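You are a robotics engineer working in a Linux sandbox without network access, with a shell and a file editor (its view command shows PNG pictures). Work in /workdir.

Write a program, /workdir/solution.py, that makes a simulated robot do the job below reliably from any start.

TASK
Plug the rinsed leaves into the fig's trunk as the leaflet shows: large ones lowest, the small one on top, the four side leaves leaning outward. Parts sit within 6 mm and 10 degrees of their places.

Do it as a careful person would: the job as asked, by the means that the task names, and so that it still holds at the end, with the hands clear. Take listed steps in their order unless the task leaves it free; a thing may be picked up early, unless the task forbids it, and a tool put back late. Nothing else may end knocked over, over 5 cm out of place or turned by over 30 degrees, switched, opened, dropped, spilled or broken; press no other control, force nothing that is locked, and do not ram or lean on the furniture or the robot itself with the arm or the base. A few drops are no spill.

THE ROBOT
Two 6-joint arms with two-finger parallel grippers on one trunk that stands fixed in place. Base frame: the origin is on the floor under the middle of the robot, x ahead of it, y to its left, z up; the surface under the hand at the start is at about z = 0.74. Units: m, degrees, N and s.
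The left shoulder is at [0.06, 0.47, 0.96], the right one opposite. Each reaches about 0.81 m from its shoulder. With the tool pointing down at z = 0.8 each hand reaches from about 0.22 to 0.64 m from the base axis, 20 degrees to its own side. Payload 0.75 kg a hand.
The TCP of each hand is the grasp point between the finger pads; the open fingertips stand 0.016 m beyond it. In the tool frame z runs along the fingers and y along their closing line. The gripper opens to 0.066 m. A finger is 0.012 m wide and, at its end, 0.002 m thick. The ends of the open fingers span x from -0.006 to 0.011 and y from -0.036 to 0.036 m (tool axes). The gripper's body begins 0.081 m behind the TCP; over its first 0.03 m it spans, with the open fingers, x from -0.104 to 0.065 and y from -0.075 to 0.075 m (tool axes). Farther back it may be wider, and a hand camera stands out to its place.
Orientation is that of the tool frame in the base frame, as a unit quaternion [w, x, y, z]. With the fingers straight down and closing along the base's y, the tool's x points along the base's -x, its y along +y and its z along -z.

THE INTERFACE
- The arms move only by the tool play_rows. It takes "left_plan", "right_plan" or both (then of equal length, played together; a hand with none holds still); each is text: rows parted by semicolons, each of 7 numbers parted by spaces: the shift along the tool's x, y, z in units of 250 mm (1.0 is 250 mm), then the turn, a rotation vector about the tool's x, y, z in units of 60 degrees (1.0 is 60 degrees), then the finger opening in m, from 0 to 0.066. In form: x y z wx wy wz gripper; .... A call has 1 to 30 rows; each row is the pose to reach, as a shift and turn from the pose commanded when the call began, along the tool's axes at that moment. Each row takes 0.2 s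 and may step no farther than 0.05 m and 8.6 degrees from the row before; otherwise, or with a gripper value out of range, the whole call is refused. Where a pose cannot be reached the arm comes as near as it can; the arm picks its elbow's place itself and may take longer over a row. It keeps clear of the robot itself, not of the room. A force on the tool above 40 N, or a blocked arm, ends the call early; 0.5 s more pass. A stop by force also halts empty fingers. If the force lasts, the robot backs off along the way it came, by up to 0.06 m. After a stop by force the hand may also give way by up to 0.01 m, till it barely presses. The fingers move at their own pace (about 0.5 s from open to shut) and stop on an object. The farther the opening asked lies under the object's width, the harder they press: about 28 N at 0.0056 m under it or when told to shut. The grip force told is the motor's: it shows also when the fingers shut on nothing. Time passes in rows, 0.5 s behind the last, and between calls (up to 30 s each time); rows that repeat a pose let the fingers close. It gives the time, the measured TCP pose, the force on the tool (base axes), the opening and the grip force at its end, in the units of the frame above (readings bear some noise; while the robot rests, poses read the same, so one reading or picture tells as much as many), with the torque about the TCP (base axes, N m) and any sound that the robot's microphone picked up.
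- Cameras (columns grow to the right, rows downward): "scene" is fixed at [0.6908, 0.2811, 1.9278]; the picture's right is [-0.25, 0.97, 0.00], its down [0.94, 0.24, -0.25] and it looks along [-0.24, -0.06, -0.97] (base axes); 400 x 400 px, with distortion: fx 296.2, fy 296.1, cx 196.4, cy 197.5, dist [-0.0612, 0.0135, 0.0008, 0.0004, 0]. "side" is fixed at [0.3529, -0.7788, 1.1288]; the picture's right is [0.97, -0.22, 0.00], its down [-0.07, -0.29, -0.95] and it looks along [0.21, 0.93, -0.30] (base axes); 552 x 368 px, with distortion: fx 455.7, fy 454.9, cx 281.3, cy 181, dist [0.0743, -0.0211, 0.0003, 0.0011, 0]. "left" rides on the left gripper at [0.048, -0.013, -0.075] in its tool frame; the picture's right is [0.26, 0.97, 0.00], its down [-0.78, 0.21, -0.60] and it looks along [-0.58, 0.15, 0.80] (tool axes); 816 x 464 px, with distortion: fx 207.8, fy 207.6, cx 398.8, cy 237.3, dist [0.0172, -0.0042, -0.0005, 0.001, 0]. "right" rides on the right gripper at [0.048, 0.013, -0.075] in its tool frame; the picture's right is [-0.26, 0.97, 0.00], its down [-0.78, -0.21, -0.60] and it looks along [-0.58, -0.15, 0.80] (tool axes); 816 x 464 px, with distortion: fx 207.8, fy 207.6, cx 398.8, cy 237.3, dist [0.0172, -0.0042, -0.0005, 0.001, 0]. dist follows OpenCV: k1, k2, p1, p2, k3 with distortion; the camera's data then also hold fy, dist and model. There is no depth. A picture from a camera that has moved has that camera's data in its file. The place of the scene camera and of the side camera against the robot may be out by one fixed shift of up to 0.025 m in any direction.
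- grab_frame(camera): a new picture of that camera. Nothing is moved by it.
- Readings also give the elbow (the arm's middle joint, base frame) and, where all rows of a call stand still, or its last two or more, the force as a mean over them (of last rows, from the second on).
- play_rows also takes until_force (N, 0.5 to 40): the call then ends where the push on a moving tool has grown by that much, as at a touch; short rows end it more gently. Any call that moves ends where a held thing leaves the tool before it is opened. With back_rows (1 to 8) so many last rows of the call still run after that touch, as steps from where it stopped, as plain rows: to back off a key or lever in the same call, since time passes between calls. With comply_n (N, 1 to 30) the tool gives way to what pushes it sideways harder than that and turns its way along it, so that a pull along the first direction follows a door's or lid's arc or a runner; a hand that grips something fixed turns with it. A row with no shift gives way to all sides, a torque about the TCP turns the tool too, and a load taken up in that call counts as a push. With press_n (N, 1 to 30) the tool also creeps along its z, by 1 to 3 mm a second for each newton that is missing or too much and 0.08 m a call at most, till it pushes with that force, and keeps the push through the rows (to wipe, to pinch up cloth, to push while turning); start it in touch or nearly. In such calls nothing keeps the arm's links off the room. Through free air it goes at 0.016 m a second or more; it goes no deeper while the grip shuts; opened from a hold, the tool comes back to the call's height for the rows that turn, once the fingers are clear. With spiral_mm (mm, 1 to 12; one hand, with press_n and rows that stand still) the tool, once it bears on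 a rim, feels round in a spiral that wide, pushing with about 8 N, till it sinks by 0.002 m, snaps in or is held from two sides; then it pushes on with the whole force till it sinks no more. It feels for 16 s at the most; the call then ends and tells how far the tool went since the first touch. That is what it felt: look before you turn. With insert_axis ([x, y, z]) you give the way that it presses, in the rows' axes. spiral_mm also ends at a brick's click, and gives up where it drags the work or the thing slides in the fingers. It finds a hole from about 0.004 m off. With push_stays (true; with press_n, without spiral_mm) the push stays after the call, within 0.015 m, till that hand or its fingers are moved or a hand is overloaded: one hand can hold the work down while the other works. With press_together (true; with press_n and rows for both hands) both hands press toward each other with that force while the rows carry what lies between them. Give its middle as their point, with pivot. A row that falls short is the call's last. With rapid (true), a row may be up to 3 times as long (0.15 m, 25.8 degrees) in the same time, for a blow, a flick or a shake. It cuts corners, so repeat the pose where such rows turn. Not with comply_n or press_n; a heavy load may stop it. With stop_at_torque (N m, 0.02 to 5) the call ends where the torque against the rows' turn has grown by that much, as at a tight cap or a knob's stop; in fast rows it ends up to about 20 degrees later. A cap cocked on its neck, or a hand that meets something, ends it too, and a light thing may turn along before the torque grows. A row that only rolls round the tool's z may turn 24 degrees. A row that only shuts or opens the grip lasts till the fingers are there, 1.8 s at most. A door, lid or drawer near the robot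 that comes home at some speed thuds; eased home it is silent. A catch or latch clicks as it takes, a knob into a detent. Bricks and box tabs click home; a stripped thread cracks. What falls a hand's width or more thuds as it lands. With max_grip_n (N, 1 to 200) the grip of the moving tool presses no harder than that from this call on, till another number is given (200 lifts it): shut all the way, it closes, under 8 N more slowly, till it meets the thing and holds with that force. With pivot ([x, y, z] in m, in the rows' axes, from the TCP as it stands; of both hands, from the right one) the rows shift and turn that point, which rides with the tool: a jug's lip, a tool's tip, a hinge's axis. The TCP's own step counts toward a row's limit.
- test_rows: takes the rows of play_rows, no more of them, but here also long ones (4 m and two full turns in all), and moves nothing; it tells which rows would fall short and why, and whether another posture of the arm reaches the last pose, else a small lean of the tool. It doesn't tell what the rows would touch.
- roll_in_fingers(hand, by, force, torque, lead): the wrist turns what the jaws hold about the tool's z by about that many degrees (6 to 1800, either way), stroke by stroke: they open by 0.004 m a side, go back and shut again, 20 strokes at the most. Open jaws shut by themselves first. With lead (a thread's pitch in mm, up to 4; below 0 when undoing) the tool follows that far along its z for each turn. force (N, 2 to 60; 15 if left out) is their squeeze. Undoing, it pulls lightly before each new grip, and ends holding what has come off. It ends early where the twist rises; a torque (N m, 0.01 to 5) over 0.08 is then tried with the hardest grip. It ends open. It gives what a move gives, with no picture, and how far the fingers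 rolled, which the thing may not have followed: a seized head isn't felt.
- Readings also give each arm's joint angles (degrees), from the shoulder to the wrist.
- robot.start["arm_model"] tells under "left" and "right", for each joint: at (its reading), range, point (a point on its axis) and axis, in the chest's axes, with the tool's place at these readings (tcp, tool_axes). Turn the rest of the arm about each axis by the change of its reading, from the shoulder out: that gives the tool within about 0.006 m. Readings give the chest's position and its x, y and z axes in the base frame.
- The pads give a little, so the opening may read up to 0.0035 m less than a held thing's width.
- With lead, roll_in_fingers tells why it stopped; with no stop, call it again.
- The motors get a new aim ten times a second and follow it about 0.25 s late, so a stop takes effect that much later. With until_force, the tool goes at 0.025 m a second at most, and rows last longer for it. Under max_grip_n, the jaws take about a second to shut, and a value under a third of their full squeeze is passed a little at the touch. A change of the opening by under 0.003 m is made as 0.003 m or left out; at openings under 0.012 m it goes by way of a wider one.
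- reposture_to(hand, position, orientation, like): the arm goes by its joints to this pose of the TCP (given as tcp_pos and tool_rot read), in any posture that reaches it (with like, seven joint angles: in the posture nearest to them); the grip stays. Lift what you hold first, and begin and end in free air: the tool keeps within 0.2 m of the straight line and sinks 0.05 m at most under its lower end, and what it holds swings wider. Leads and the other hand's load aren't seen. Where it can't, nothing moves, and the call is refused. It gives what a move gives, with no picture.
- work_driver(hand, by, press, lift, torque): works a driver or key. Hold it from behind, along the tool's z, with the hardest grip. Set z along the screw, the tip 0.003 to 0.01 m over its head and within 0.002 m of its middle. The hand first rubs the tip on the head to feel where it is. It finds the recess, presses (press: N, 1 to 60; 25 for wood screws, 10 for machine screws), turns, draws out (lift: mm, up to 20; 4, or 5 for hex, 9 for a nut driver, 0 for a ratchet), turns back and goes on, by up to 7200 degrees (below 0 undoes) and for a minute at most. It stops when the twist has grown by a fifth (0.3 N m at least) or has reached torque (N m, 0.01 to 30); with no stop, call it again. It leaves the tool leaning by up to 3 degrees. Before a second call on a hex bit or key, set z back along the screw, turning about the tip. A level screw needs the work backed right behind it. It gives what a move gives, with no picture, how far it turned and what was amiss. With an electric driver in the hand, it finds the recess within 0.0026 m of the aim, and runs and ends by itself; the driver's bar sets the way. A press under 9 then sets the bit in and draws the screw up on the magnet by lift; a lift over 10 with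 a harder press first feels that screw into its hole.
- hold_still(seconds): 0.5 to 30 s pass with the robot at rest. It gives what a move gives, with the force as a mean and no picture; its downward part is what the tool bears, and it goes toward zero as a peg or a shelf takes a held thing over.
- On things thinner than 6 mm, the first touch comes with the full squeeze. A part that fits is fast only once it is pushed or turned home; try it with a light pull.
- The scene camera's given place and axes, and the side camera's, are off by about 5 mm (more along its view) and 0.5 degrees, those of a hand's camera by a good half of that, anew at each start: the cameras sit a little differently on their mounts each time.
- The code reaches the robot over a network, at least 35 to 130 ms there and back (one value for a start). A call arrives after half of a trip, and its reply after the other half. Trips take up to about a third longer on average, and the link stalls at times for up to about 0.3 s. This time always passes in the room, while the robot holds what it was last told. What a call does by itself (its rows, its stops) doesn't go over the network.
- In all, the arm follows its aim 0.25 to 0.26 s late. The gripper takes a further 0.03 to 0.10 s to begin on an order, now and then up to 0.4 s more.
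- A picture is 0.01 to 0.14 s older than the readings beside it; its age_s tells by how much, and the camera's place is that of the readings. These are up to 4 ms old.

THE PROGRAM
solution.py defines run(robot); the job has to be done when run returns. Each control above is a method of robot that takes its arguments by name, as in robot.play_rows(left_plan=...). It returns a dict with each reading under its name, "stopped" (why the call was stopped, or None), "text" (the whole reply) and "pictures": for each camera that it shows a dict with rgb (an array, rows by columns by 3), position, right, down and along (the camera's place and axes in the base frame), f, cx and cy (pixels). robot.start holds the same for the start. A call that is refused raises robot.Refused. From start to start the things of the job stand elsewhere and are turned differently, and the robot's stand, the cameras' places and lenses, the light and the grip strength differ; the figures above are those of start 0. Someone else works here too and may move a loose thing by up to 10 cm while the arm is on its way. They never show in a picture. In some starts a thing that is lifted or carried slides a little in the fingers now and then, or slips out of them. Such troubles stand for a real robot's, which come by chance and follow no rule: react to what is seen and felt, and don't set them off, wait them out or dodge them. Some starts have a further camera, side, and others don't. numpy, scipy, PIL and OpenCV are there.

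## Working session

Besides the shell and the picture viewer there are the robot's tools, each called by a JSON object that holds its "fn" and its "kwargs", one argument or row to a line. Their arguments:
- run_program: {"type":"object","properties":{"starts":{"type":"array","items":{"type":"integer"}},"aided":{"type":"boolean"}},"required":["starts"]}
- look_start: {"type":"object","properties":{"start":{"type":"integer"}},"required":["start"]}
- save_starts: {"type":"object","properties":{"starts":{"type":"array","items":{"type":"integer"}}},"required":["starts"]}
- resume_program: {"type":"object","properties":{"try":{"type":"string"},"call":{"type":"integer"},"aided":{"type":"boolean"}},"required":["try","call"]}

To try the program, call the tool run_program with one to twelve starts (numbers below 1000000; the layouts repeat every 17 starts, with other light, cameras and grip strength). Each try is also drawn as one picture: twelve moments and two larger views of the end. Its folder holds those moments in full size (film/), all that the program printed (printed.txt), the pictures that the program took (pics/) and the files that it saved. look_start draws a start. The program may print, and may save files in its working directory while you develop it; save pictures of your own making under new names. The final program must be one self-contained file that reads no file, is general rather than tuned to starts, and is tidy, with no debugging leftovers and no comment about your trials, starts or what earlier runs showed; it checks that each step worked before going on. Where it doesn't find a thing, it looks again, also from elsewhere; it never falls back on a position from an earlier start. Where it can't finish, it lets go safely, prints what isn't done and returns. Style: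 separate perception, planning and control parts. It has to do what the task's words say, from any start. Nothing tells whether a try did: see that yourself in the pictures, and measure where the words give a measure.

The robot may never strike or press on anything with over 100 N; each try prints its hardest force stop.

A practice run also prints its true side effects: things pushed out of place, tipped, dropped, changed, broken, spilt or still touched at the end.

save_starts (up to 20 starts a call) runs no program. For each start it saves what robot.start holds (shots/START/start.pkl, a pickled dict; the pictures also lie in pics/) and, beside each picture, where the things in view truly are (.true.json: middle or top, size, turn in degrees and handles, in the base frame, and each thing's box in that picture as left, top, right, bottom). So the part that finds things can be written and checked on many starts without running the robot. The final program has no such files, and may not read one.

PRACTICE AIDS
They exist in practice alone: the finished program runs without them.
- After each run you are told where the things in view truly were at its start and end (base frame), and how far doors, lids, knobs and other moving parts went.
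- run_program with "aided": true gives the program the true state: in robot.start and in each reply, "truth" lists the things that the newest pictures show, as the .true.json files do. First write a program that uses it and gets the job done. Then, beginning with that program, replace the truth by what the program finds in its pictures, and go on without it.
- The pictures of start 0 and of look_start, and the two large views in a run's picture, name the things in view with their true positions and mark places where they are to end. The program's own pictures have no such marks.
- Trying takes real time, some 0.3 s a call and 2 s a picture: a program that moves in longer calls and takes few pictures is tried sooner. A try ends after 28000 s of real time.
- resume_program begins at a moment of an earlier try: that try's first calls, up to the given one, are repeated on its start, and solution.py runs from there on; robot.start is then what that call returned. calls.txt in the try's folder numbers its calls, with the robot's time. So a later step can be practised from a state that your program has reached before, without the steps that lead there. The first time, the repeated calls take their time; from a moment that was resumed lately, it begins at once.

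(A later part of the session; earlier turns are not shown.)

```bash
cd /workdir; ls; wc -l src/*; cat src/g_work.py
```

```text
__pycache__
build.sh
dev
pics
runs
sheet.py
shots
solution.py
src
start0
tmp
  168 src/a_geom.py
  168 src/b_models.py
  186 src/c_vision.py
  250 src/d_world.py
  351 src/e_plan.py
  129 src/f_arm.py
  436 src/g_work.py
 1688 total

# ==================================================================== control: the job

class Worker:
    """Does the job step by step, and checks each step with the cameras and the fingers."""

    MOST_STEPS = 20

    def __init__(self, robot):
        self.robot, self.world = robot, World()
        self.arms, self.mounts, self.home = {}, {}, None
        for name, camera in self.world.cameras.items():
            T = Picture(robot.start["pictures"][name]).pose
            if name in HANDS:
                self.arms[name] = Arm(robot, name, self.world, self.arms)
                self.mounts[name] = inv(tool_pose(robot.start, name)) @ T
                self.world.place(camera, self.world.hands[name], self.mounts[name], spread(3, 0.4))
            else:
                self.world.place(camera, None, T, spread(15, 0.6))

    # ---------------------------------------------------------------- looking

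    def picture(self, name):
        picture = Picture(self.robot.grab_frame(camera=name)["pictures"][name])
        if name in HANDS:
            self.arms[name].sharpen(picture.pose @ inv(self.mounts[name]), 0.2 * DEG)
            for body in (self.world.hands[name], *self.world.riders(self.world.hands[name])):
                self.world.loosen(body, spread(0.2, 0.15))
        return picture

    def look(self, name, *bodies, least=0.4):
        """Corrects the estimates of the bodies by a new picture. Returns those that it showed."""
        picture = self.picture(name)
        return [body for body in bodies if self.world.fit(name, picture, body, least)]

    def watch(self, names, *bodies, least=0.4):
        """Looks at the bodies with these cameras; each must show in one of them."""
        hands, seen = self.world.hands, []
        for name in names:
            others = [hands[other] for other in names if other != name and self.world.pot not in bodies]
            seen += self.look(name, *bodies, *others, least=least)
        for body in bodies:
            if body not in seen:
                raise Trouble(f"the {body.name} is not where it was expected")

    def view(self, name, points, nearest, **wishes):
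        """Brings an empty hand to where its camera sees these points. Returns whether there is such a place."""
        if self.world.riders(self.world.hands[name]) or (T := plan_view(self.world, name, points, nearest, **wishes)) is None:
            return False
        path = Room(self.world, name, WIDE).route(self.arms[name].q, self.arms[name].posture(T))
        if path:
            self.arms[name].follow(path, 30 * MM, WIDE)
        return bool(path)

    def set_up(self):
        """Finds out from its own fingers how each camera sits, and brings the hands out of the way."""
        for name, arm in self.arms.items():
            for opening in (WIDE, NARROW):
                arm.grip(opening)
                self.look(name, arm.hand, least=0.5)
        waiting = list(HANDS)
        for shift in np.array([[0, 0, 0], [0, 0, 0], [0, 0, 50], [40, 0, 0], [40, 0, 80]]) * MM:
            for name in list(waiting):
                with contextlib.suppress(Trouble):
                    self.arms[name].reposture(pose(shift) @ rest_pose(name))
                    waiting.remove(name)
        if waiting:
            raise Trouble(f"the {waiting[0]} arm cannot take up its working posture")

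    def survey(self):
        """Checks that the pot and the blocks are where they were, and seeks them where they are not."""
        world, picture = self.world, self.picture("scene")
        bodies = [world.pot] + [block for block in world.blocks if block not in world.lost or world.riders(block)]
        if missing := [body for body in bodies if body in world.lost or world.fit("scene", picture, body, 0.55) is False]:
            if any([self.rest(name) for name in HANDS]):
                picture = self.picture("scene")
        for body in missing:
            if body not in world.lost and world.fit("scene", picture, body, 0.55):
                continue
            if not world.seek("scene", picture, body, [0.5, 0], [0.27, 0.5]) and (body is world.pot or world.riders(body)):
                self.search(body, [])
        if self.home is None:
            self.home, world.limit = world.pot.pose, max(body.pose[0, 3] for body in bodies) + 0.13
            middle = np.mean([block.pose[1, 3] for block in world.blocks])
            for leaf in world.leaves:
                leaf.hand = "left" if leaf.parent.pose[1, 3] > middle else "right"

    def search(self, body, spots):
        """Seeks a lost thing with the hand cameras: first at these spots, then all over the table."""
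        world = self.world
        nearest = 0.19 if body in world.leaves else 0.36
        for x, y, *_ in spots[:3] + list(itertools.product((0.45, 0.28, 0.6), (0, 0.2, -0.2, 0.38, -0.38))):
            spot = np.array([x, y, TABLE + 15 * MM])
            for name in HANDS if y > 0 else HANDS[::-1]:
                if self.view(name, corners(spot, [30 * MM, 30 * MM, 0]), nearest, pitches=(45, 85)):
                    picture = self.picture(name)
                    centres, reach = (world.strays(name, picture)[:2], 0.04) if body in world.leaves else ([spot], 0.13)
                    if any(world.seek(name, picture, body, centre, [reach, reach]) for centre in centres):
                        return
                    self.rest(name)
                    break
        raise Trouble(f"the {body.name} is nowhere to be seen")

    # ---------------------------------------------------------------- moving

    def travel(self, name, T, opening=None):
        """Moves a hand through free air; the other hand makes way if it has to."""
        arm, other = self.arms[name], other_hand(name)
        goal = arm.posture(T)
        for last_try in (False, True):
            room = Room(self.world, name, opening)
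            path = room.route(arm.q, goal) if room.clearance(goal) > (MM if last_try else 12 * MM) else None
            if path:
                return arm.follow(path, 30 * MM, opening)
            if not last_try and not self.world.riders(self.world.hands[other]):
                self.rest(other)
        raise Trouble(f"there is no free way for the {name} arm")

    def rest(self, name):
        """Brings a hand out of the way. Returns whether it had to move."""
        arm = self.arms[name]
        if np.less(gap(arm.hand.pose, rest_pose(name)), (40 * MM, 15 * DEG)).all():
            return False
        path = Room(self.world, name).route(arm.q, arm.posture(rest_pose(name)))
        if not path:
            raise Trouble(f"there is no free way back for the {name} arm")
        arm.follow(path, 30 * MM)
        return True

    def take(self, name, body, G, opening, cameras, landmark):
        """Brings the fingers round a body at the grip G, guided by pictures of a landmark, and shuts them."""
        arm = self.arms[name]
        self.travel(name, backed(body.pose @ G, STANDOFF), opening)
        for way in (35 * MM, 16 * MM, 0):
            self.watch(cameras, landmark, least=0.5 if way > 20 * MM else 0.4)
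            arm.glide(backed(body.pose @ G, way))
            arm.settle(backed(body.pose @ G, way), PAD, spread(2, 2.5))
        for _ in range(3):
            self.watch(cameras, landmark, least=0.3)
            if not arm.settle(body.pose @ G, PAD, spread(1.3, 1.8)):
                break
        arm.grip(0)
        if not arm.holds():
            self.let_go(name, opening, STANDOFF)
            if body in self.world.leaves and not self.world.holder(body) and not self.look(name, body, least=0.5):
                self.world.lose(body)
            raise Trouble(f"the {name} hand missed the {body.name}")
        self.world.place(body, arm.hand, inv(arm.hand.pose) @ body.pose, spread(1.5, 3))

    def let_go(self, name, opening, way):
        arm = self.arms[name]
        T = arm.hand.pose
        arm.grip(opening)
        arm.glide(backed(T, way / 2), 6 * MM)
        arm.glide(backed(T, way))

    def withdraw(self, name):
        """Gets a hand out of wherever a failed step has left it."""
        world, arm = self.world, self.arms[name]
        for leaf in world.riders(arm.hand):
            if not arm.holds():
                world.lose(leaf)
        if not world.riders(arm.hand) and arm.asked < NARROW:
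            arm.grip(NARROW)
        room, T = Room(world, name), arm.hand.pose
        if room.least([T]) < 15 * MM:
            ways = [[backed(T, way * MM) for way in (8, 20, 35, 60)], [raised(T, way * MM) for way in (8, 20, 30, 45)],
                    [raised(T, 20 * MM), *(backed(raised(T, 30 * MM), way * MM) for way in (0, 20, 60))]]
            ways = [way for way in ways if arm.hand.ease(way) > 0]
            for goal in max(ways, key=lambda way: sum(min(room.least([T]), 10 * MM) for T in way), default=[])[1::2]:
                arm.glide(goal, 6 * MM, free=False)
        self.rest(name)
        arm.reposture(rest_pose(name))

    def recover(self):
        for name in sorted(HANDS, key=lambda name: len(self.world.riders(self.world.hands[name]))) * 2:
            with contextlib.suppress(Trouble):
                self.withdraw(name)

    # ---------------------------------------------------------------- the steps of the job

    def shift_pot(self, leaves):
        """Lifts the pot a little by its top socket, and sets it down where the arms reach the leaves' sockets."""
        world, pot = self.world, self.world.pot
        if (present := workability(world, leaves, pot.pose)) > 0.45:
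            return
        merit, goal = plan_workplace(world, leaves, self.home)
        if merit <= max(present, 0):
            return
        _, (name, G) = plan_pot_grip(world, goal)
        arm = self.arms[name]
        self.take(name, pot, G, AJAR + 10 * MM, [name], pot)
        start, goal = arm.hand.pose, goal @ inv(pot.local)
        try:
            for rise in np.arange(16, 44, 4) * MM:
                arm.glide(raised(start, rise), free=False)
                if arm.hand.pose[2, 3] > start[2, 3] + 2 * MM:
                    break
            arm.glide(raised(goal, rise), 8 * MM, free=False)
            arm.glide(raised(arm.hand.pose, start[2, 3] - arm.hand.pose[2, 3] - 2 * MM), 4 * MM, free=False)
        finally:
            world.stand(pot, pot.pose, 6, 4)
            self.let_go(name, AJAR + 10 * MM, STANDOFF)
        self.watch([name], pot, least=0.5)

    def draw(self, leaf, seats):
        """Draws a leaf out of its block, if it can with a grip that serves for plugging it in."""
        world, name, arm, block, hole = self.world, leaf.hand, self.arms[leaf.hand], leaf.parent, leaf.local
        wanted = [option for option in plugging_grips(leaf.size)
                  if plan_plugging(world, leaf, seats, world.pot.pose, [option])[0] > 0.7]
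        merit, option = plan_drawing(world, leaf, wanted, world.pot.pose)
        if merit <= 0:
            return self.pick_up(leaf)
        self.take(name, leaf, option[1], NARROW + 4 * MM, [name], block)
        start = arm.hand.pose
        arm.glide(raised(start, PEG + 15 * MM), 5 * MM)
        if not self.look(name, leaf, block, least=0.5) and arm.holds():
            arm.glide(start, 4 * MM, free=False)
            world.place(leaf, block, hole, spread(0, 0))
            world.stand(block, block.pose, 8, 8)
            self.let_go(name, NARROW + 4 * MM, STANDOFF)
            raise Trouble(f"the {leaf.name} did not come out of its hole")

    def pick_up(self, leaf):
        """Picks a leaf up from wherever it lies."""
        world = self.world
        if leaf in world.lost:
            self.search(leaf, world.strays("scene", self.picture("scene")))
        merit, option = plan_picking(world, leaf)
        if merit <= 0:
            if not leaf.parent:
                world.lose(leaf)
            raise Trouble(f"the {leaf.name} lies out of reach")
        name, G = option
        try:
            self.take(name, leaf, G, NARROW + 4 * MM, [name], leaf)
        finally:
            if not leaf.parent:
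                world.lose(leaf)
        self.arms[name].glide(raised(self.arms[name].hand.pose, 50 * MM), 6 * MM)
        world.loosen(leaf, spread(2, 8))
        self.watch([name], leaf)

    def hand_over(self, leaf, grips):
        """Passes a leaf to the other hand, which takes it with one of these grips."""
        giver = self.world.holder(leaf)
        merit, option = plan_meeting(self.world, leaf, giver, grips)
        if merit <= 0:
            raise Trouble(f"there is no room to pass the {leaf.name} from hand to hand")
        self.travel(giver, option[0] @ inv(leaf.local))
        self.take(other_hand(giver), leaf, option[1], NARROW + 2 * MM, HANDS, leaf)
        self.let_go(giver, NARROW + 4 * MM, STANDOFF)
        self.watch(HANDS, leaf)

    def regrip(self, leaf, seats):
        """Passes a leaf to and fro until the hand that is to plug it in has a grip that serves. Returns the seat."""
        world, pot = self.world, self.world.pot
        for _ in range(5):
            if world.holder(leaf) != leaf.hand:
                wanted = [(merit, G) for merit, G in plugging_grips(leaf.size) if sharing(leaf, [G])]
                merit, option = plan_plugging(world, leaf, seats, pot.pose, wanted, []) if wanted else (0, None)
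                self.hand_over(leaf, [option[2]] if merit > 0 else sharing(leaf, [G for _, G in DRAWING_GRIPS]))
                continue
            merit, option = plan_plugging(world, leaf, seats, pot.pose, [(1, inv(leaf.local))], [])
            if merit > 0.2 and finger_room(leaf.size, inv(leaf.local)) > 1.2 * MM:
                return option[1]
            self.hand_over(leaf, sharing(leaf, PEG_GRIPS))
        raise Trouble(f"no grip on the {leaf.name} serves for plugging it in")

    def line_up(self, leaf, seat):
        """Carries a leaf over its socket and has the other hand watch. Returns the cameras that see the socket."""
        world, pot, name, helper = self.world, self.world.pot, leaf.hand, other_hand(leaf.hand)
        self.travel(name, plugging_poses(pot.pose @ seat @ inv(leaf.local))[0])
        for way, rise in ((25 * MM, 12 * MM), (0, 8 * MM)):
            self.watch([name], pot, least=0.5)
            self.look(name, leaf)
            self.arms[name].glide(backed(raised(pot.pose @ seat @ inv(leaf.local), PEG + rise), way))
        mouth = apply(pot.pose @ seat, corners([0, 0, 4 * MM], [3 * MM, 3 * MM, 10 * MM]))
        across = unit(mouth.mean(0) - world.cameras[name].pose[:3, 3])
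        return [name, helper] if self.view(helper, mouth, 0.12, across=across) else [name]

    def enter(self, leaf, seat, cameras):
        """Dips the peg into the socket's mouth; after a miss it aims off by a share of the miss."""
        world, pot, arm = self.world, self.world.pot, self.arms[leaf.hand]

        def tip():
            return apply(inv(pot.pose @ seat) @ leaf.pose, -UP * PEG)

        bias = np.zeros(3)
        for _ in range(10):
            for _ in range(3):
                self.watch(cameras, pot, leaf)
                point, aim = apply(leaf.local, -UP * PEG), pot.pose @ seat @ pose(bias + UP * PEG) @ inv(leaf.local)
                poised = arm.dipped(arm.posture(aim), point, -np.clip(tip()[2], 3 * MM, 4.5 * MM))
                if not arm.settle(arm.hand.links(poised)[0], point, spread([0.75, 0.75, 2.5], 3)):
                    break
            arm.follow([arm.dipped(arm.q, point, tip()[2] + 7 * MM)], 3 * MM, free=False)
            world.loosen(pot, spread([1, 1, 0.1], 0.4))
            world.loosen(leaf, spread(0.4, 1.5))
            self.watch(cameras, pot, leaf)
            if tip()[2] < -1.5 * MM and length(tip()[:2]) < 2.5 * MM:
                return
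            bias = np.clip(0.7 * bias - 0.5 * tip(), -1.5 * MM, 1.5 * MM) * [1, 1, 0]
            arm.follow([arm.dipped(arm.q, point, tip()[2] - 5 * MM)], 5 * MM, free=False)
        raise Trouble(f"the peg of the {leaf.name} does not find its socket")

    def push_home(self, leaf, seat, cameras):
        """Pushes a peg that has entered its socket all the way down, lets go, and looks how the leaf sits."""
        world, pot, arm = self.world, self.world.pot, self.arms[leaf.hand]
        goal = pot.pose @ seat @ inv(leaf.local)
        for push in (3, 8, 14, 22):
            arm.glide(raised(goal, -push * MM), 3 * MM, free=False)
            if arm.hand.pose[2, 3] < goal[2, 3] + 1.2 * MM:
                break
        arm.glide(arm.hand.pose)
        world.place(leaf, pot, seat, spread([0.4, 0.4, 3], 3))
        world.stand(pot, pot.pose, 2, 2)
        self.let_go(leaf.hand, NARROW, STANDOFF)
        if not [name for name in cameras if leaf in self.look(name, pot, leaf, least=0.5)]:
            self.inspect([leaf])

    def inspect(self, leaves):
        """Looks at leaves on the trunk from up to three places each; one that shows from none of them has fallen."""
        world, pot = self.world, self.world.pot
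        for leaf in leaves:
            points = apply(leaf.pose, leaf.shape.cloud[::40])
            for name in (leaf.hand, other_hand(leaf.hand), leaf.hand):
                if self.view(name, points, 0.18) and leaf in self.look(name, pot, leaf, least=0.5):
                    break
            else:
                if not self.look("scene", leaf, least=0.5):
                    world.lose(leaf)

    def plant(self, leaf):
        """Does what is still needed to get a leaf into its socket."""
        world, pot = self.world, self.world.pot
        if leaf.parent is pot:
            seat = world.seat_of(leaf)
            merit, option = plan_plugging(world, leaf, [seat], pot.pose, away=[])
            if merit <= 0:
                raise Trouble(f"the {leaf.name} sits badly and is out of reach")
            self.take(leaf.hand, leaf, option[2], NARROW, [leaf.hand], pot)
            return self.push_home(leaf, seat, [leaf.hand])
        waiting = [other for other in world.leaves if other.parent is not pot]
        self.shift_pot(waiting)
        group = [other for other in waiting if other.size == leaf.size]
        seats = free_seats(world, leaf.size) if len(group) == 1 else plan_seats(world, group, pot.pose)[1][:1]
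        if leaf.parent in world.blocks:
            self.draw(leaf, seats)
        elif not leaf.parent:
            self.pick_up(leaf)
        seat = self.regrip(leaf, seats)
        cameras = self.line_up(leaf, seat)
        self.enter(leaf, seat, cameras)
        self.push_home(leaf, seat, cameras)

    def put_pot_back(self):
        """Pushes the pot toward its first place, cradled between the tips of the open fingers."""
        world, pot = self.world, self.world.pot
        way = (self.home[:3, 3] - pot.pose[:3, 3]) * [1, 1, 0]
        way -= unit(way) * 20 * MM
        merit, option = plan_push(world, way) if pot_way_is_free(world, pot.pose, pose(way) @ pot.pose) else (0, None)
        if merit <= 0:
            raise Trouble("there is no room to push the pot back")
        name, held = option[0], inv(pot.pose) @ option[1]
        arm = self.arms[name]
        self.travel(name, backed(pot.pose @ held, STANDOFF), WIDE)
        for distance in (30 * MM, 8 * MM):
            self.watch([name], pot, least=0.5)
            arm.glide(backed(pot.pose @ held, distance))
        start = arm.hand.pose
        try:
            arm.glide(pose(way) @ pot.pose @ held, 5 * MM, free=False)
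        finally:
            world.stand(pot, pose(arm.hand.pose[:3, 3] - start[:3, 3] - unit(way) * 8 * MM) @ pot.pose, 6, 8)
        arm.glide(backed(arm.hand.pose, STANDOFF))
        self.watch([name], pot, least=0.5)

    def undone(self):
        return [leaf for leaf in self.world.leaves if not self.world.is_seated(leaf)]

    def pot_is_back(self):
        return self.home is None or length((self.world.pot.pose - self.home)[:2, 3]) < 40 * MM

    def advance(self):
        """Does the next step of the job. Returns whether nothing was left to do."""
        self.survey()
        if leaves := self.undone():
            self.plant(next(filter(self.world.holder, leaves), leaves[0]))
        elif not self.pot_is_back():
            self.put_pot_back()
        else:
            for name in HANDS:
                self.rest(name)
            seen = self.look("scene", *self.world.leaves, least=0.5)
            self.inspect([leaf for leaf in self.world.leaves if leaf not in seen])
            return not self.undone()
        return False

    def leave(self):
        """Lays down whatever is still in a hand, and brings the hands clear."""
        world = self.world
        for leaf in filter(world.holder, world.leaves):
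            name = world.holder(leaf)
            with contextlib.suppress(Trouble):
                merit, T = plan_laying(world, leaf)
                if merit > 0:
                    self.travel(name, raised(T, STANDOFF))
                    self.arms[name].glide(T)
            world.place(leaf, None, leaf.pose, spread(10, 20))
            with contextlib.suppress(Trouble):
                self.arms[name].grip(AJAR)
        self.recover()

    def work(self):
        self.set_up()
        for _ in range(self.MOST_STEPS):
            try:
                if self.advance():
                    break
            except Trouble as trouble:
                print(f"Trying again: {trouble}.")
                self.recover()
        self.leave()


def run(robot):
    worker = Worker(robot)
    try:
        worker.work()
    except Trouble as trouble:
        print(f"Giving up: {trouble}.")
    for leaf in worker.undone():
        print(f"Not done: the {leaf.name} is not plugged in.")
    if not worker.pot_is_back():
        print("Not done: the pot is not back at its place.")
```

```bash
cd /workdir; cat src/e_plan.py
```

```text
# ==================================================================== planning

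NARROW, AJAR, WIDE = 16 * MM, 26 * MM, 58 * MM  # openings of the fingers


def other_hand(name):
    return HANDS[1 - HANDS.index(name)]


def grip(azimuth, pitch, height, roll=0):
    """The tool's pose in the frame of a leaf that it holds at this height; in degrees and millimetres."""
    axes = pointing(azimuth * DEG, pitch * DEG, roll * DEG)
    return pose(UP * height * MM - axes @ PAD, axes)


def backed(T, way):
    return T @ pose(-UP * way)


def raised(T, way):
    return pose(UP * way) @ T


def blade_of(size):
    cloud = leaf_shape(size).cloud
    return cloud[cloud[:, 2] > STEM + 2 * MM]


DRAWING_GRIPS = [(1 - abs(azimuth) / 300 - abs(pitch - 25) / 100, grip(azimuth, pitch, 14.5))
                 for azimuth in range(-60, 61, 10) for pitch in (20, 25, 32, 40)]
PEG_GRIPS = [grip(azimuth, -90, -12) for azimuth in range(0, 360, 90)]
PLUGGING_GRIPS = [grip(azimuth, pitch, height) for azimuth in np.arange(90, 271, 7.5)
                  for pitch, height in ((0, 15), (8, 14), (16, 14), (45, 19))]
PICKING_GRIPS = {"stem": [grip(azimuth, pitch, 14.5, roll) for azimuth in range(0, 360, 15) for pitch in (0, 20, 40)
                          for roll in (0, 180)],
                 "peg": PEG_GRIPS + [grip(azimuth, pitch, -11, roll) for azimuth in range(0, 360, 90)
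                                     for pitch in (-65, -40, -15, 0) for roll in (0, 180)]}
POT_GRIPS = [grip(azimuth, pitch, height) for pitch, height in ((30, 167), (20, 167), (40, 167), (10, 167), (55, 167), (-12, 161))
             for azimuth in range(0, 360, 90)]
POT_PUSHES = [backed(pose([-38 * MM, 0, height * MM], pointing(0, pitch * DEG, roll * DEG)), 16 * MM)
              for height in (32, 42) for pitch, roll in ((25, 0), (30, 0), (36, 0), (44, 0), (45, 180), (55, 180))]
STANDOFF = 70 * MM


@functools.cache
def surroundings(size):
    """The points of the plant around a socket, in the frame of its seat; the leaves that are in may droop and sway."""
    seat, clouds = SEATS[size][0], [pot_shape().cloud]
    for earlier in ("large",) if size == "large" else ("large", "medium"):
        clouds += [apply(T @ nudge(spread(0, sway)), leaf_shape(earlier).cloud) for T in SEATS[earlier] if T is not seat
                   for sway in (0, [0, 4, 2], [0, 4, -2])]
    return apply(inv(seat), np.vstack(clouds))


def finger_room(size, G):
    """The room that a grip leaves the hand as it brings a leaf over its socket, lets go of it and draws back."""
    going = [inv(backed(G, way * MM)) for way in (0, 10, 25)]
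    coming = [inv(backed(raised(G, PEG + rise * MM), way * MM)) for way, rise in ((0, -6), (0, 8), (25, 12), (60, 14))]
    shape = hand_shape(NARROW)
    return min(*(shape.distance(apply(T, surroundings(size))) for T in going + coming),
               *(shape.distance(apply(T, blade_of(size))) + 1.5 * MM for T in going))


@functools.cache
def plugging_grips(size):
    """The grips that suit a socket of this size, each with its merit."""
    rooms = np.array([finger_room(size, G) for G in PLUGGING_GRIPS])
    return [(merit, G) for merit, G in zip(rooms / rooms.max(), PLUGGING_GRIPS) if merit > 0.55]


class Room:
    """The free space for one arm, with what it holds, among all else that is known."""

    LEVERS = np.array([0.8, 0.8, 0.6, 0.3, 0.35, 0.17])  # about how far the hand or its load swings per radian

    def __init__(self, world, name, opening=None, without=(), extra=()):
        self.hand, other = world.hands[name], world.hands[other_hand(name)]
        self.chain, self.limit = self.hand.parent.chain, world.limit
        loads = [leaf for leaf in world.riders(self.hand) if leaf not in without]
        self.shapes = [self.hand.shape if opening is None else hand_shape(opening)]
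        self.shapes += [leaf.shape.moved(leaf.local) for leaf in loads]
        self.hull = np.vstack([shape.cloud[ConvexHull(shape.cloud).vertices] for shape in self.shapes])
        clouds = [apply(body.pose, body.shape.cloud) for body in world.things([self.hand, *loads, *without])]
        if other not in without:
            clouds += [corners(point, 25 * MM) for point in np.linspace(*other.links(other.parent.readings)[1:], 8)]
        self.cloud = np.vstack([np.zeros((1, 3)), *clouds, *extra])

    def clearance(self, q):
        """The least distance from the hand, its load and the forearm to anything else."""
        T, elbow, wrist = self.hand.links(q)
        x, y, z = apply(T, self.hull).T
        body = min(np.maximum(x - PLATE[0], z - PLATE[1]).min(), min(np.hypot(x, y).min(), length(wrist[:2]) - 35 * MM) - MAST)
        cloud, offsets, forearm = apply(inv(T), self.cloud), self.cloud[::3] - elbow, wrist - elbow
        beside = offsets - np.clip(offsets @ forearm / (forearm @ forearm), 0, 1)[:, None] * forearm
        return min(z.min() - TABLE, self.limit - x.max(), body, length(beside).min() - 35 * MM,
                   *(shape.distance(cloud) for shape in self.shapes))

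    def least(self, poses):
        return min(self.clearance(self.hand.joints(T)) for T in poses)

    def route(self, start, goal):
        """Postures that lead from start to goal by straight moves of the joints; None if none are found."""
        ends = [(q, self.clearance(q)) for q in (start, goal)]

        def way(a, b):
            return np.abs(a - b) @ self.LEVERS

        def free(a, b):
            share = 0
            while share < 1:
                q = a + (b - a) * share
                spare = self.clearance(q) - min(22 * MM, *(room - 3 * MM + 0.04 * way(q, end) for end, room in ends))
                if spare < 0:
                    return False
                share += (spare + 12 * MM) / max(way(a, b), MM)
            return True

        if free(start, goal):
            return [goal]
        trees = [[start]], [[goal]]
        for width in np.linspace(8, 45, 250) * DEG:
            near = start + (goal - start) * np.clip(RANDOM.uniform(-0.3, 1.3), 0, 1)
            via = near + width * (RANDOM.normal(size=6) * [0.6, 0.5, 0.5, 1, 1, 1] + [-0.2, -0.7, 0, 0, 0, 0])
            if self.chain.leeway(via) < 0 or self.clearance(via) < 22 * MM:
                continue
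            links = [next((path for path in sorted(tree, key=lambda p: len(p) + way(p[-1], via))[:3]
                           if free(via, path[-1])), None) for tree in trees]
            if all(links):
                return links[0][1:] + [via] + links[1][::-1]
            for tree, link in zip(trees, links):
                tree += [link + [via]] if link else []
        return None


def best_of(options, rough, fine, most=40):
    """The option with the highest fine merit, and that merit; the cheap rough merit must be an upper bound of it."""
    best = -np.inf, None
    for bound, option in sorted(((rough(option), option) for option in options), key=lambda pair: -pair[0])[:most]:
        if bound <= max(best[0], 0):
            break
        best = max(best, (min(bound, fine(option)), option), key=lambda pair: pair[0])
    return best


def effort(world, name, T):
    """How far the joints of an arm are from the pose T; about 1 for a very long way."""
    hand = world.hands[name]
    q = hand.joints(T)
    return 1 if q is None else np.abs(q - hand.parent.readings) @ Room.LEVERS / 3


def rest_pose(name):
    side = 1 if name == "left" else -1
    return pose([0.27, 0.22 * side, 1.08], pointing(-90 * DEG * side, 10 * DEG))


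def plugging_poses(T):
    """The hand's poses from afar, over the socket, and with the leaf seated."""
    return [backed(raised(T, PEG + 14 * MM), STANDOFF), raised(T, PEG + 5 * MM), T]


def plan_plugging(world, leaf, seats, pot, grips=None, away=None):
    """The merit of the best way to plug a leaf in, with its seat and grip; it ignores collisions if away is None."""
    hand = world.hands[leaf.hand]
    options = [(merit, seat, G) for seat in seats for merit, G in grips or plugging_grips(leaf.size)]
    if away is None:
        return max((min(merit, hand.ease([pot @ seat @ G])) for merit, seat, G in options), default=-1), None
    room = Room(world, leaf.hand, NARROW, [world.pot, *world.hands.values(), *world.riders(world.pot), leaf, *away])
    return best_of(options, lambda o: min(o[0], hand.ease(plugging_poses(pot @ o[1] @ o[2]))),
                   lambda o: room.least(plugging_poses(pot @ o[1] @ o[2])) / (15 * MM))


def free_seats(world, size):
    return [seat for seat in SEATS[size] if all(gap(seat, leaf.local)[0] > 15 * MM for leaf in world.riders(world.pot))]


def plan_seats(world, leaves, pot, thorough=True):
    """Shares the free seats out among leaves of one size. Returns the least merit and a seat for each leaf."""
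    seats = free_seats(world, leaves[0].size)
    gone = world.leaves[:world.leaves.index(leaves[0])]
    merits = [[plan_plugging(world, leaf, [seat], pot, away=gone + leaves[:k] if thorough else None)[0] for seat in seats]
              for k, leaf in enumerate(leaves)]
    merit, order = max((min(row[k] for row, k in zip(merits, order)), order)
                       for order in itertools.permutations(range(len(seats)), len(leaves)))
    return merit, [seats[k] for k in order]


def workability(world, leaves, pot, thorough=True):
    """The least merit of plugging these leaves in, with the pot at this pose."""
    groups = itertools.groupby(leaves, lambda leaf: leaf.size)
    return min((plan_seats(world, list(group), pot, thorough)[0] for _, group in groups), default=1)


def pot_way_is_free(world, start, goal):
    others = [body for body in world.things([world.pot, *world.hands.values()]) if world.pot not in body.lineage()]
    cloud = np.vstack([apply(body.pose, body.shape.cloud[::4]) for body in others])[:, :2]
    gaps = [length(cloud - point).min() - POT_RADIUS for point in np.linspace(start[:2, 3], goal[:2, 3], 8)]
    return min(gaps) > min(15 * MM, gaps[0] - MM) and gaps[-1] > 15 * MM


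def astray(T, home):
    """How far a thing stands from its home, and by how much it is turned."""
    return length((T - home)[:2, 3]), abs(wrap(heading(T) - heading(home)))


def pot_holds(world):
    """The ways in which a free hand can take the pot by its top socket: a merit, the hand's name and the grip."""
    pot, hands, holds = world.pot, world.hands, []
    crown = apply(pot.pose, pot.shape.cloud[pot.shape.cloud[:, 2] < 150 * MM])
    for name in (name for name in HANDS if not world.riders(hands[name])):
        room = Room(world, name, AJAR, [pot, *hands.values()], [crown])
        for G in POT_GRIPS:
            poses = [backed(pot.pose @ G, way) for way in (STANDOFF, 30 * MM, 0)]
            if (ease := hands[name].ease(poses)) > 0 and (spare := room.least(poses)) > 2.5 * MM:
                holds.append((min(ease, 0.5 + spare / (20 * MM)), name, G))
    return holds


def plan_carrying(world, holds, goal):
    """The best of the holds for carrying the pot to the goal, with its merit."""
    pot, hands = world.pot, world.hands
    rooms = {name: Room(world, name, AJAR, [pot, *hands.values(), *world.riders(pot)]) for name in HANDS}

    def poses(G):
        return [between(pot.pose, goal, share) @ G for share in np.linspace(0, 1, 5)] + [backed(goal @ G, STANDOFF)]

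    return best_of(holds, lambda o: min(o[0], hands[o[1]].ease(poses(o[2]))), lambda o: rooms[o[1]].least(poses(o[2])) / (10 * MM))


def plan_workplace(world, leaves, home, holds):
    """A pose to carry the pot to, near its home, at which the arms reach the sockets of these leaves."""
    def rough(T):
        distance, turn = astray(T, home)
        reach = max((world.hands[name].ease([T @ G]) for _, name, G in holds), default=0)
        cost = (distance + 0.12 * turn) * (1 if leaves else 8)
        return np.exp(-cost) * min(reach, workability(world, leaves, T, False), 0.9 if leaves else 0.5)

    def fine(T):
        drawings = [plan_drawing(world, leaf, [], T)[0] for leaf in leaves[:2] if leaf.parent in world.blocks]
        return min(workability(world, leaves, T), plan_carrying(world, holds, T)[0], *drawings)

    offsets = RANDOM.uniform([-0.2, -0.13, -70 * DEG], [0, 0.15, 70 * DEG], (700, 3))
    offsets *= 1 if leaves else np.linspace(0, 0.8, len(offsets))[:, None]
    places = [upright(home[:3, 3] + [x, y, 0], heading(home) + turn) for x, y, turn in offsets]
    return best_of([T for T in places if pot_way_is_free(world, world.pot.pose, T)], rough, fine)


def plan_push(world, home):
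    """A hand, its pose against the pot's wall, and a way to push that brings the pot nearer to its home; or None."""
    pot, hands = world.pot, world.hands
    rooms = {name: Room(world, name, WIDE, [pot, *hands.values()]) for name in HANDS}
    ahead = {name: Room(world, name, WIDE, [pot, *hands.values(), *world.riders(pot)]) for name in HANDS}

    def poses(T, way):
        return [backed(T, STANDOFF), T, pose(way / 2) @ T, pose(way) @ T, backed(pose(way) @ T, STANDOFF)]

    def left(way):
        return max(astray(pose(way) @ pot.pose, home)[0], 20 * MM) / astray(pot.pose, home)[0]

    ways = [rot(UP * turn) @ (home - pot.pose)[:3, 3] * [1, 1, 0] * np.cos(turn) * share
            for turn in np.arange(-45, 46, 15) * DEG for share in (0.9, 0.7, 0.5)]
    options = [(name, upright(pot.pose[:3, 3], bearing(way)) @ G, way) for way in ways for name in HANDS for G in POT_PUSHES
               if length(way) > 15 * MM and pot_way_is_free(world, pot.pose, pose(way) @ pot.pose)]
    merit, option = best_of(options, lambda o: (1 - left(o[2])) * min(2 * hands[o[0]].ease(poses(*o[1:])), 1),
                            lambda o: min(rooms[o[0]].least(poses(*o[1:])[:2]), ahead[o[0]].least(poses(*o[1:]))) / (12 * MM), 300)
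    return option if merit > 0.2 else None


def plan_drawing(world, leaf, wanted, pot):
    """The grip to draw a leaf out of its block; the wanted grips are preferred."""
    hand, T = world.hands[leaf.hand], leaf.pose
    room = Room(world, leaf.hand, NARROW, [leaf, world.pot, *world.hands.values()],
                [apply(T, blade_of(leaf.size)), apply(pot, world.pot.shape.cloud)])
    return best_of([(1.5 + merit, G) for merit, G in wanted] + DRAWING_GRIPS,
                   lambda o: o[0] * hand.ease([T @ o[1], backed(T @ o[1], STANDOFF), raised(T @ o[1], 40 * MM)]),
                   lambda o: o[0] * min(room.least([backed(T @ o[1], way) for way in (0, 30 * MM, STANDOFF)]) / (4 * MM), 1))


def plan_picking(world, leaf):
    """A hand and its grip for a fallen leaf: the stem for the hand that will plug it in, else the peg."""
    T, hands = leaf.pose, world.hands
    rooms = {name: Room(world, name, NARROW + 4 * MM, [leaf, *hands.values()], [apply(T, blade_of(leaf.size))]) for name in HANDS}
    options = [(name, G) for name in HANDS for G in PICKING_GRIPS["stem" if name == leaf.hand else "peg"]]

    def poses(G):
        return [backed(T @ G, STANDOFF), backed(T @ G, 30 * MM), T @ G, raised(T @ G, 50 * MM)]

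    return best_of(options, lambda o: hands[o[0]].ease(poses(o[1])) * (1 - 0.5 * abs((T @ o[1])[2, 1])),
                   lambda o: rooms[o[0]].least(poses(o[1])[:3]) / (6 * MM), len(options))


def plan_laying(world, leaf):
    """A pose of the hand in which its leaf lies on a free part of the table, or hangs as low over it as can be."""
    name = world.holder(leaf)
    room, rests = Room(world, name), lying_poses(leaf.size)
    options = [upright([x, y, TABLE + rise], yaw) @ rests[k % len(rests)] @ inv(leaf.local) for k, (x, y, rise, yaw)
               in enumerate(RANDOM.uniform([0.25, -0.3, 4 * MM, -np.pi], [0.4, 0.3, 40 * MM, np.pi], (1500, 4)))]
    return best_of(options, lambda T: room.hand.ease([T, raised(T, STANDOFF)]) * (1 + 10 * (TABLE - (T @ leaf.local)[2, 3])),
                   lambda T: room.least([T, raised(T, STANDOFF)]) / (3 * MM), 500)


def sharing(leaf, grips):
    """Those of the grips that leave room for the hand that holds the leaf."""
    holder, taker = hand_shape(NARROW), hand_shape(NARROW + 4 * MM)
    return [G for G in grips if all(holder.distance(apply(leaf.local @ backed(G, way), taker.cloud)) > 2 * MM
                                    for way in (0, 30 * MM))]


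def plan_meeting(world, leaf, giver, grips):
    """A pose of a leaf, over free table, at which the other hand can take it; with the best of its grips."""
    taker, held = other_hand(giver), inv(leaf.local)
    rooms = [Room(world, giver, without=[world.hands[taker]]), Room(world, taker, AJAR, [leaf, world.hands[giver]])]

    def poses(option):
        T, G = option
        return [[T @ held, backed(T @ held, STANDOFF)], [T @ G, backed(T @ G, STANDOFF)]]

    def rough(option):
        mine, yours = poses(option)
        if (ease := world.hands[giver].ease(mine)) < 0.5 or (ease := min(ease, world.hands[taker].ease(yours))) < 0.5:
            return 0
        return ease - 0.5 * (effort(world, giver, mine[0]) + effort(world, taker, yours[0])) - (option[0][2, 3] - 0.9)

    places = RANDOM.uniform([0.27, -0.08, 0.9], [0.36, 0.08, 1.1], (4000, 3))
    turns = Rotation.random(len(places), RANDOM).as_matrix()
    options = [(pose(p, R), G) for p, R, G in zip(places, turns, itertools.cycle(grips))]
    return best_of(options, rough, lambda o: min(room.least(p) for room, p in zip(rooms, poses(o))) / (35 * MM), 150)


def plan_view(world, name, points, nearest, pitches=(10, 70), across=np.zeros(3)):
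    """A pose of the hand from which its camera sees these points, if wanted across another line of sight."""
    hand, camera, centre = world.hands[name], world.cameras[name], points.mean(0)
    room = Room(world, name, WIDE)
    screens = world.scenery(np.eye(4), world.things([hand]))
    options = []
    for azimuth, pitch, roll, far in RANDOM.uniform([-180, pitches[0], -100, 0], [180, pitches[1], 100, 1], (1200, 4)):
        axes = pointing(azimuth * DEG, pitch * DEG, roll * DEG)
        sight = axes @ unit([-0.2, 0, 1])
        merit = 1 - 0.2 * far - 0.7 * abs(sight @ across)
        options.append((merit, pose(centre - sight * (nearest + 0.07 * far) - axes @ camera.local[:3, 3], axes)))

    def fine(option):
        if room.least([option[1]]) < 23 * MM:
            return 0
        eye = apply(option[1], camera.local[:3, 3])
        return option[0] * np.mean(screens.hits(eye, points).min(1) > length(points - eye) - 10 * MM)

    merit, option = best_of(options, lambda o: o[0] * hand.ease([o[1]]) - 0.3 * effort(world, name, o[1]), fine, 150)
    return option[1] if merit > 0 else None
```

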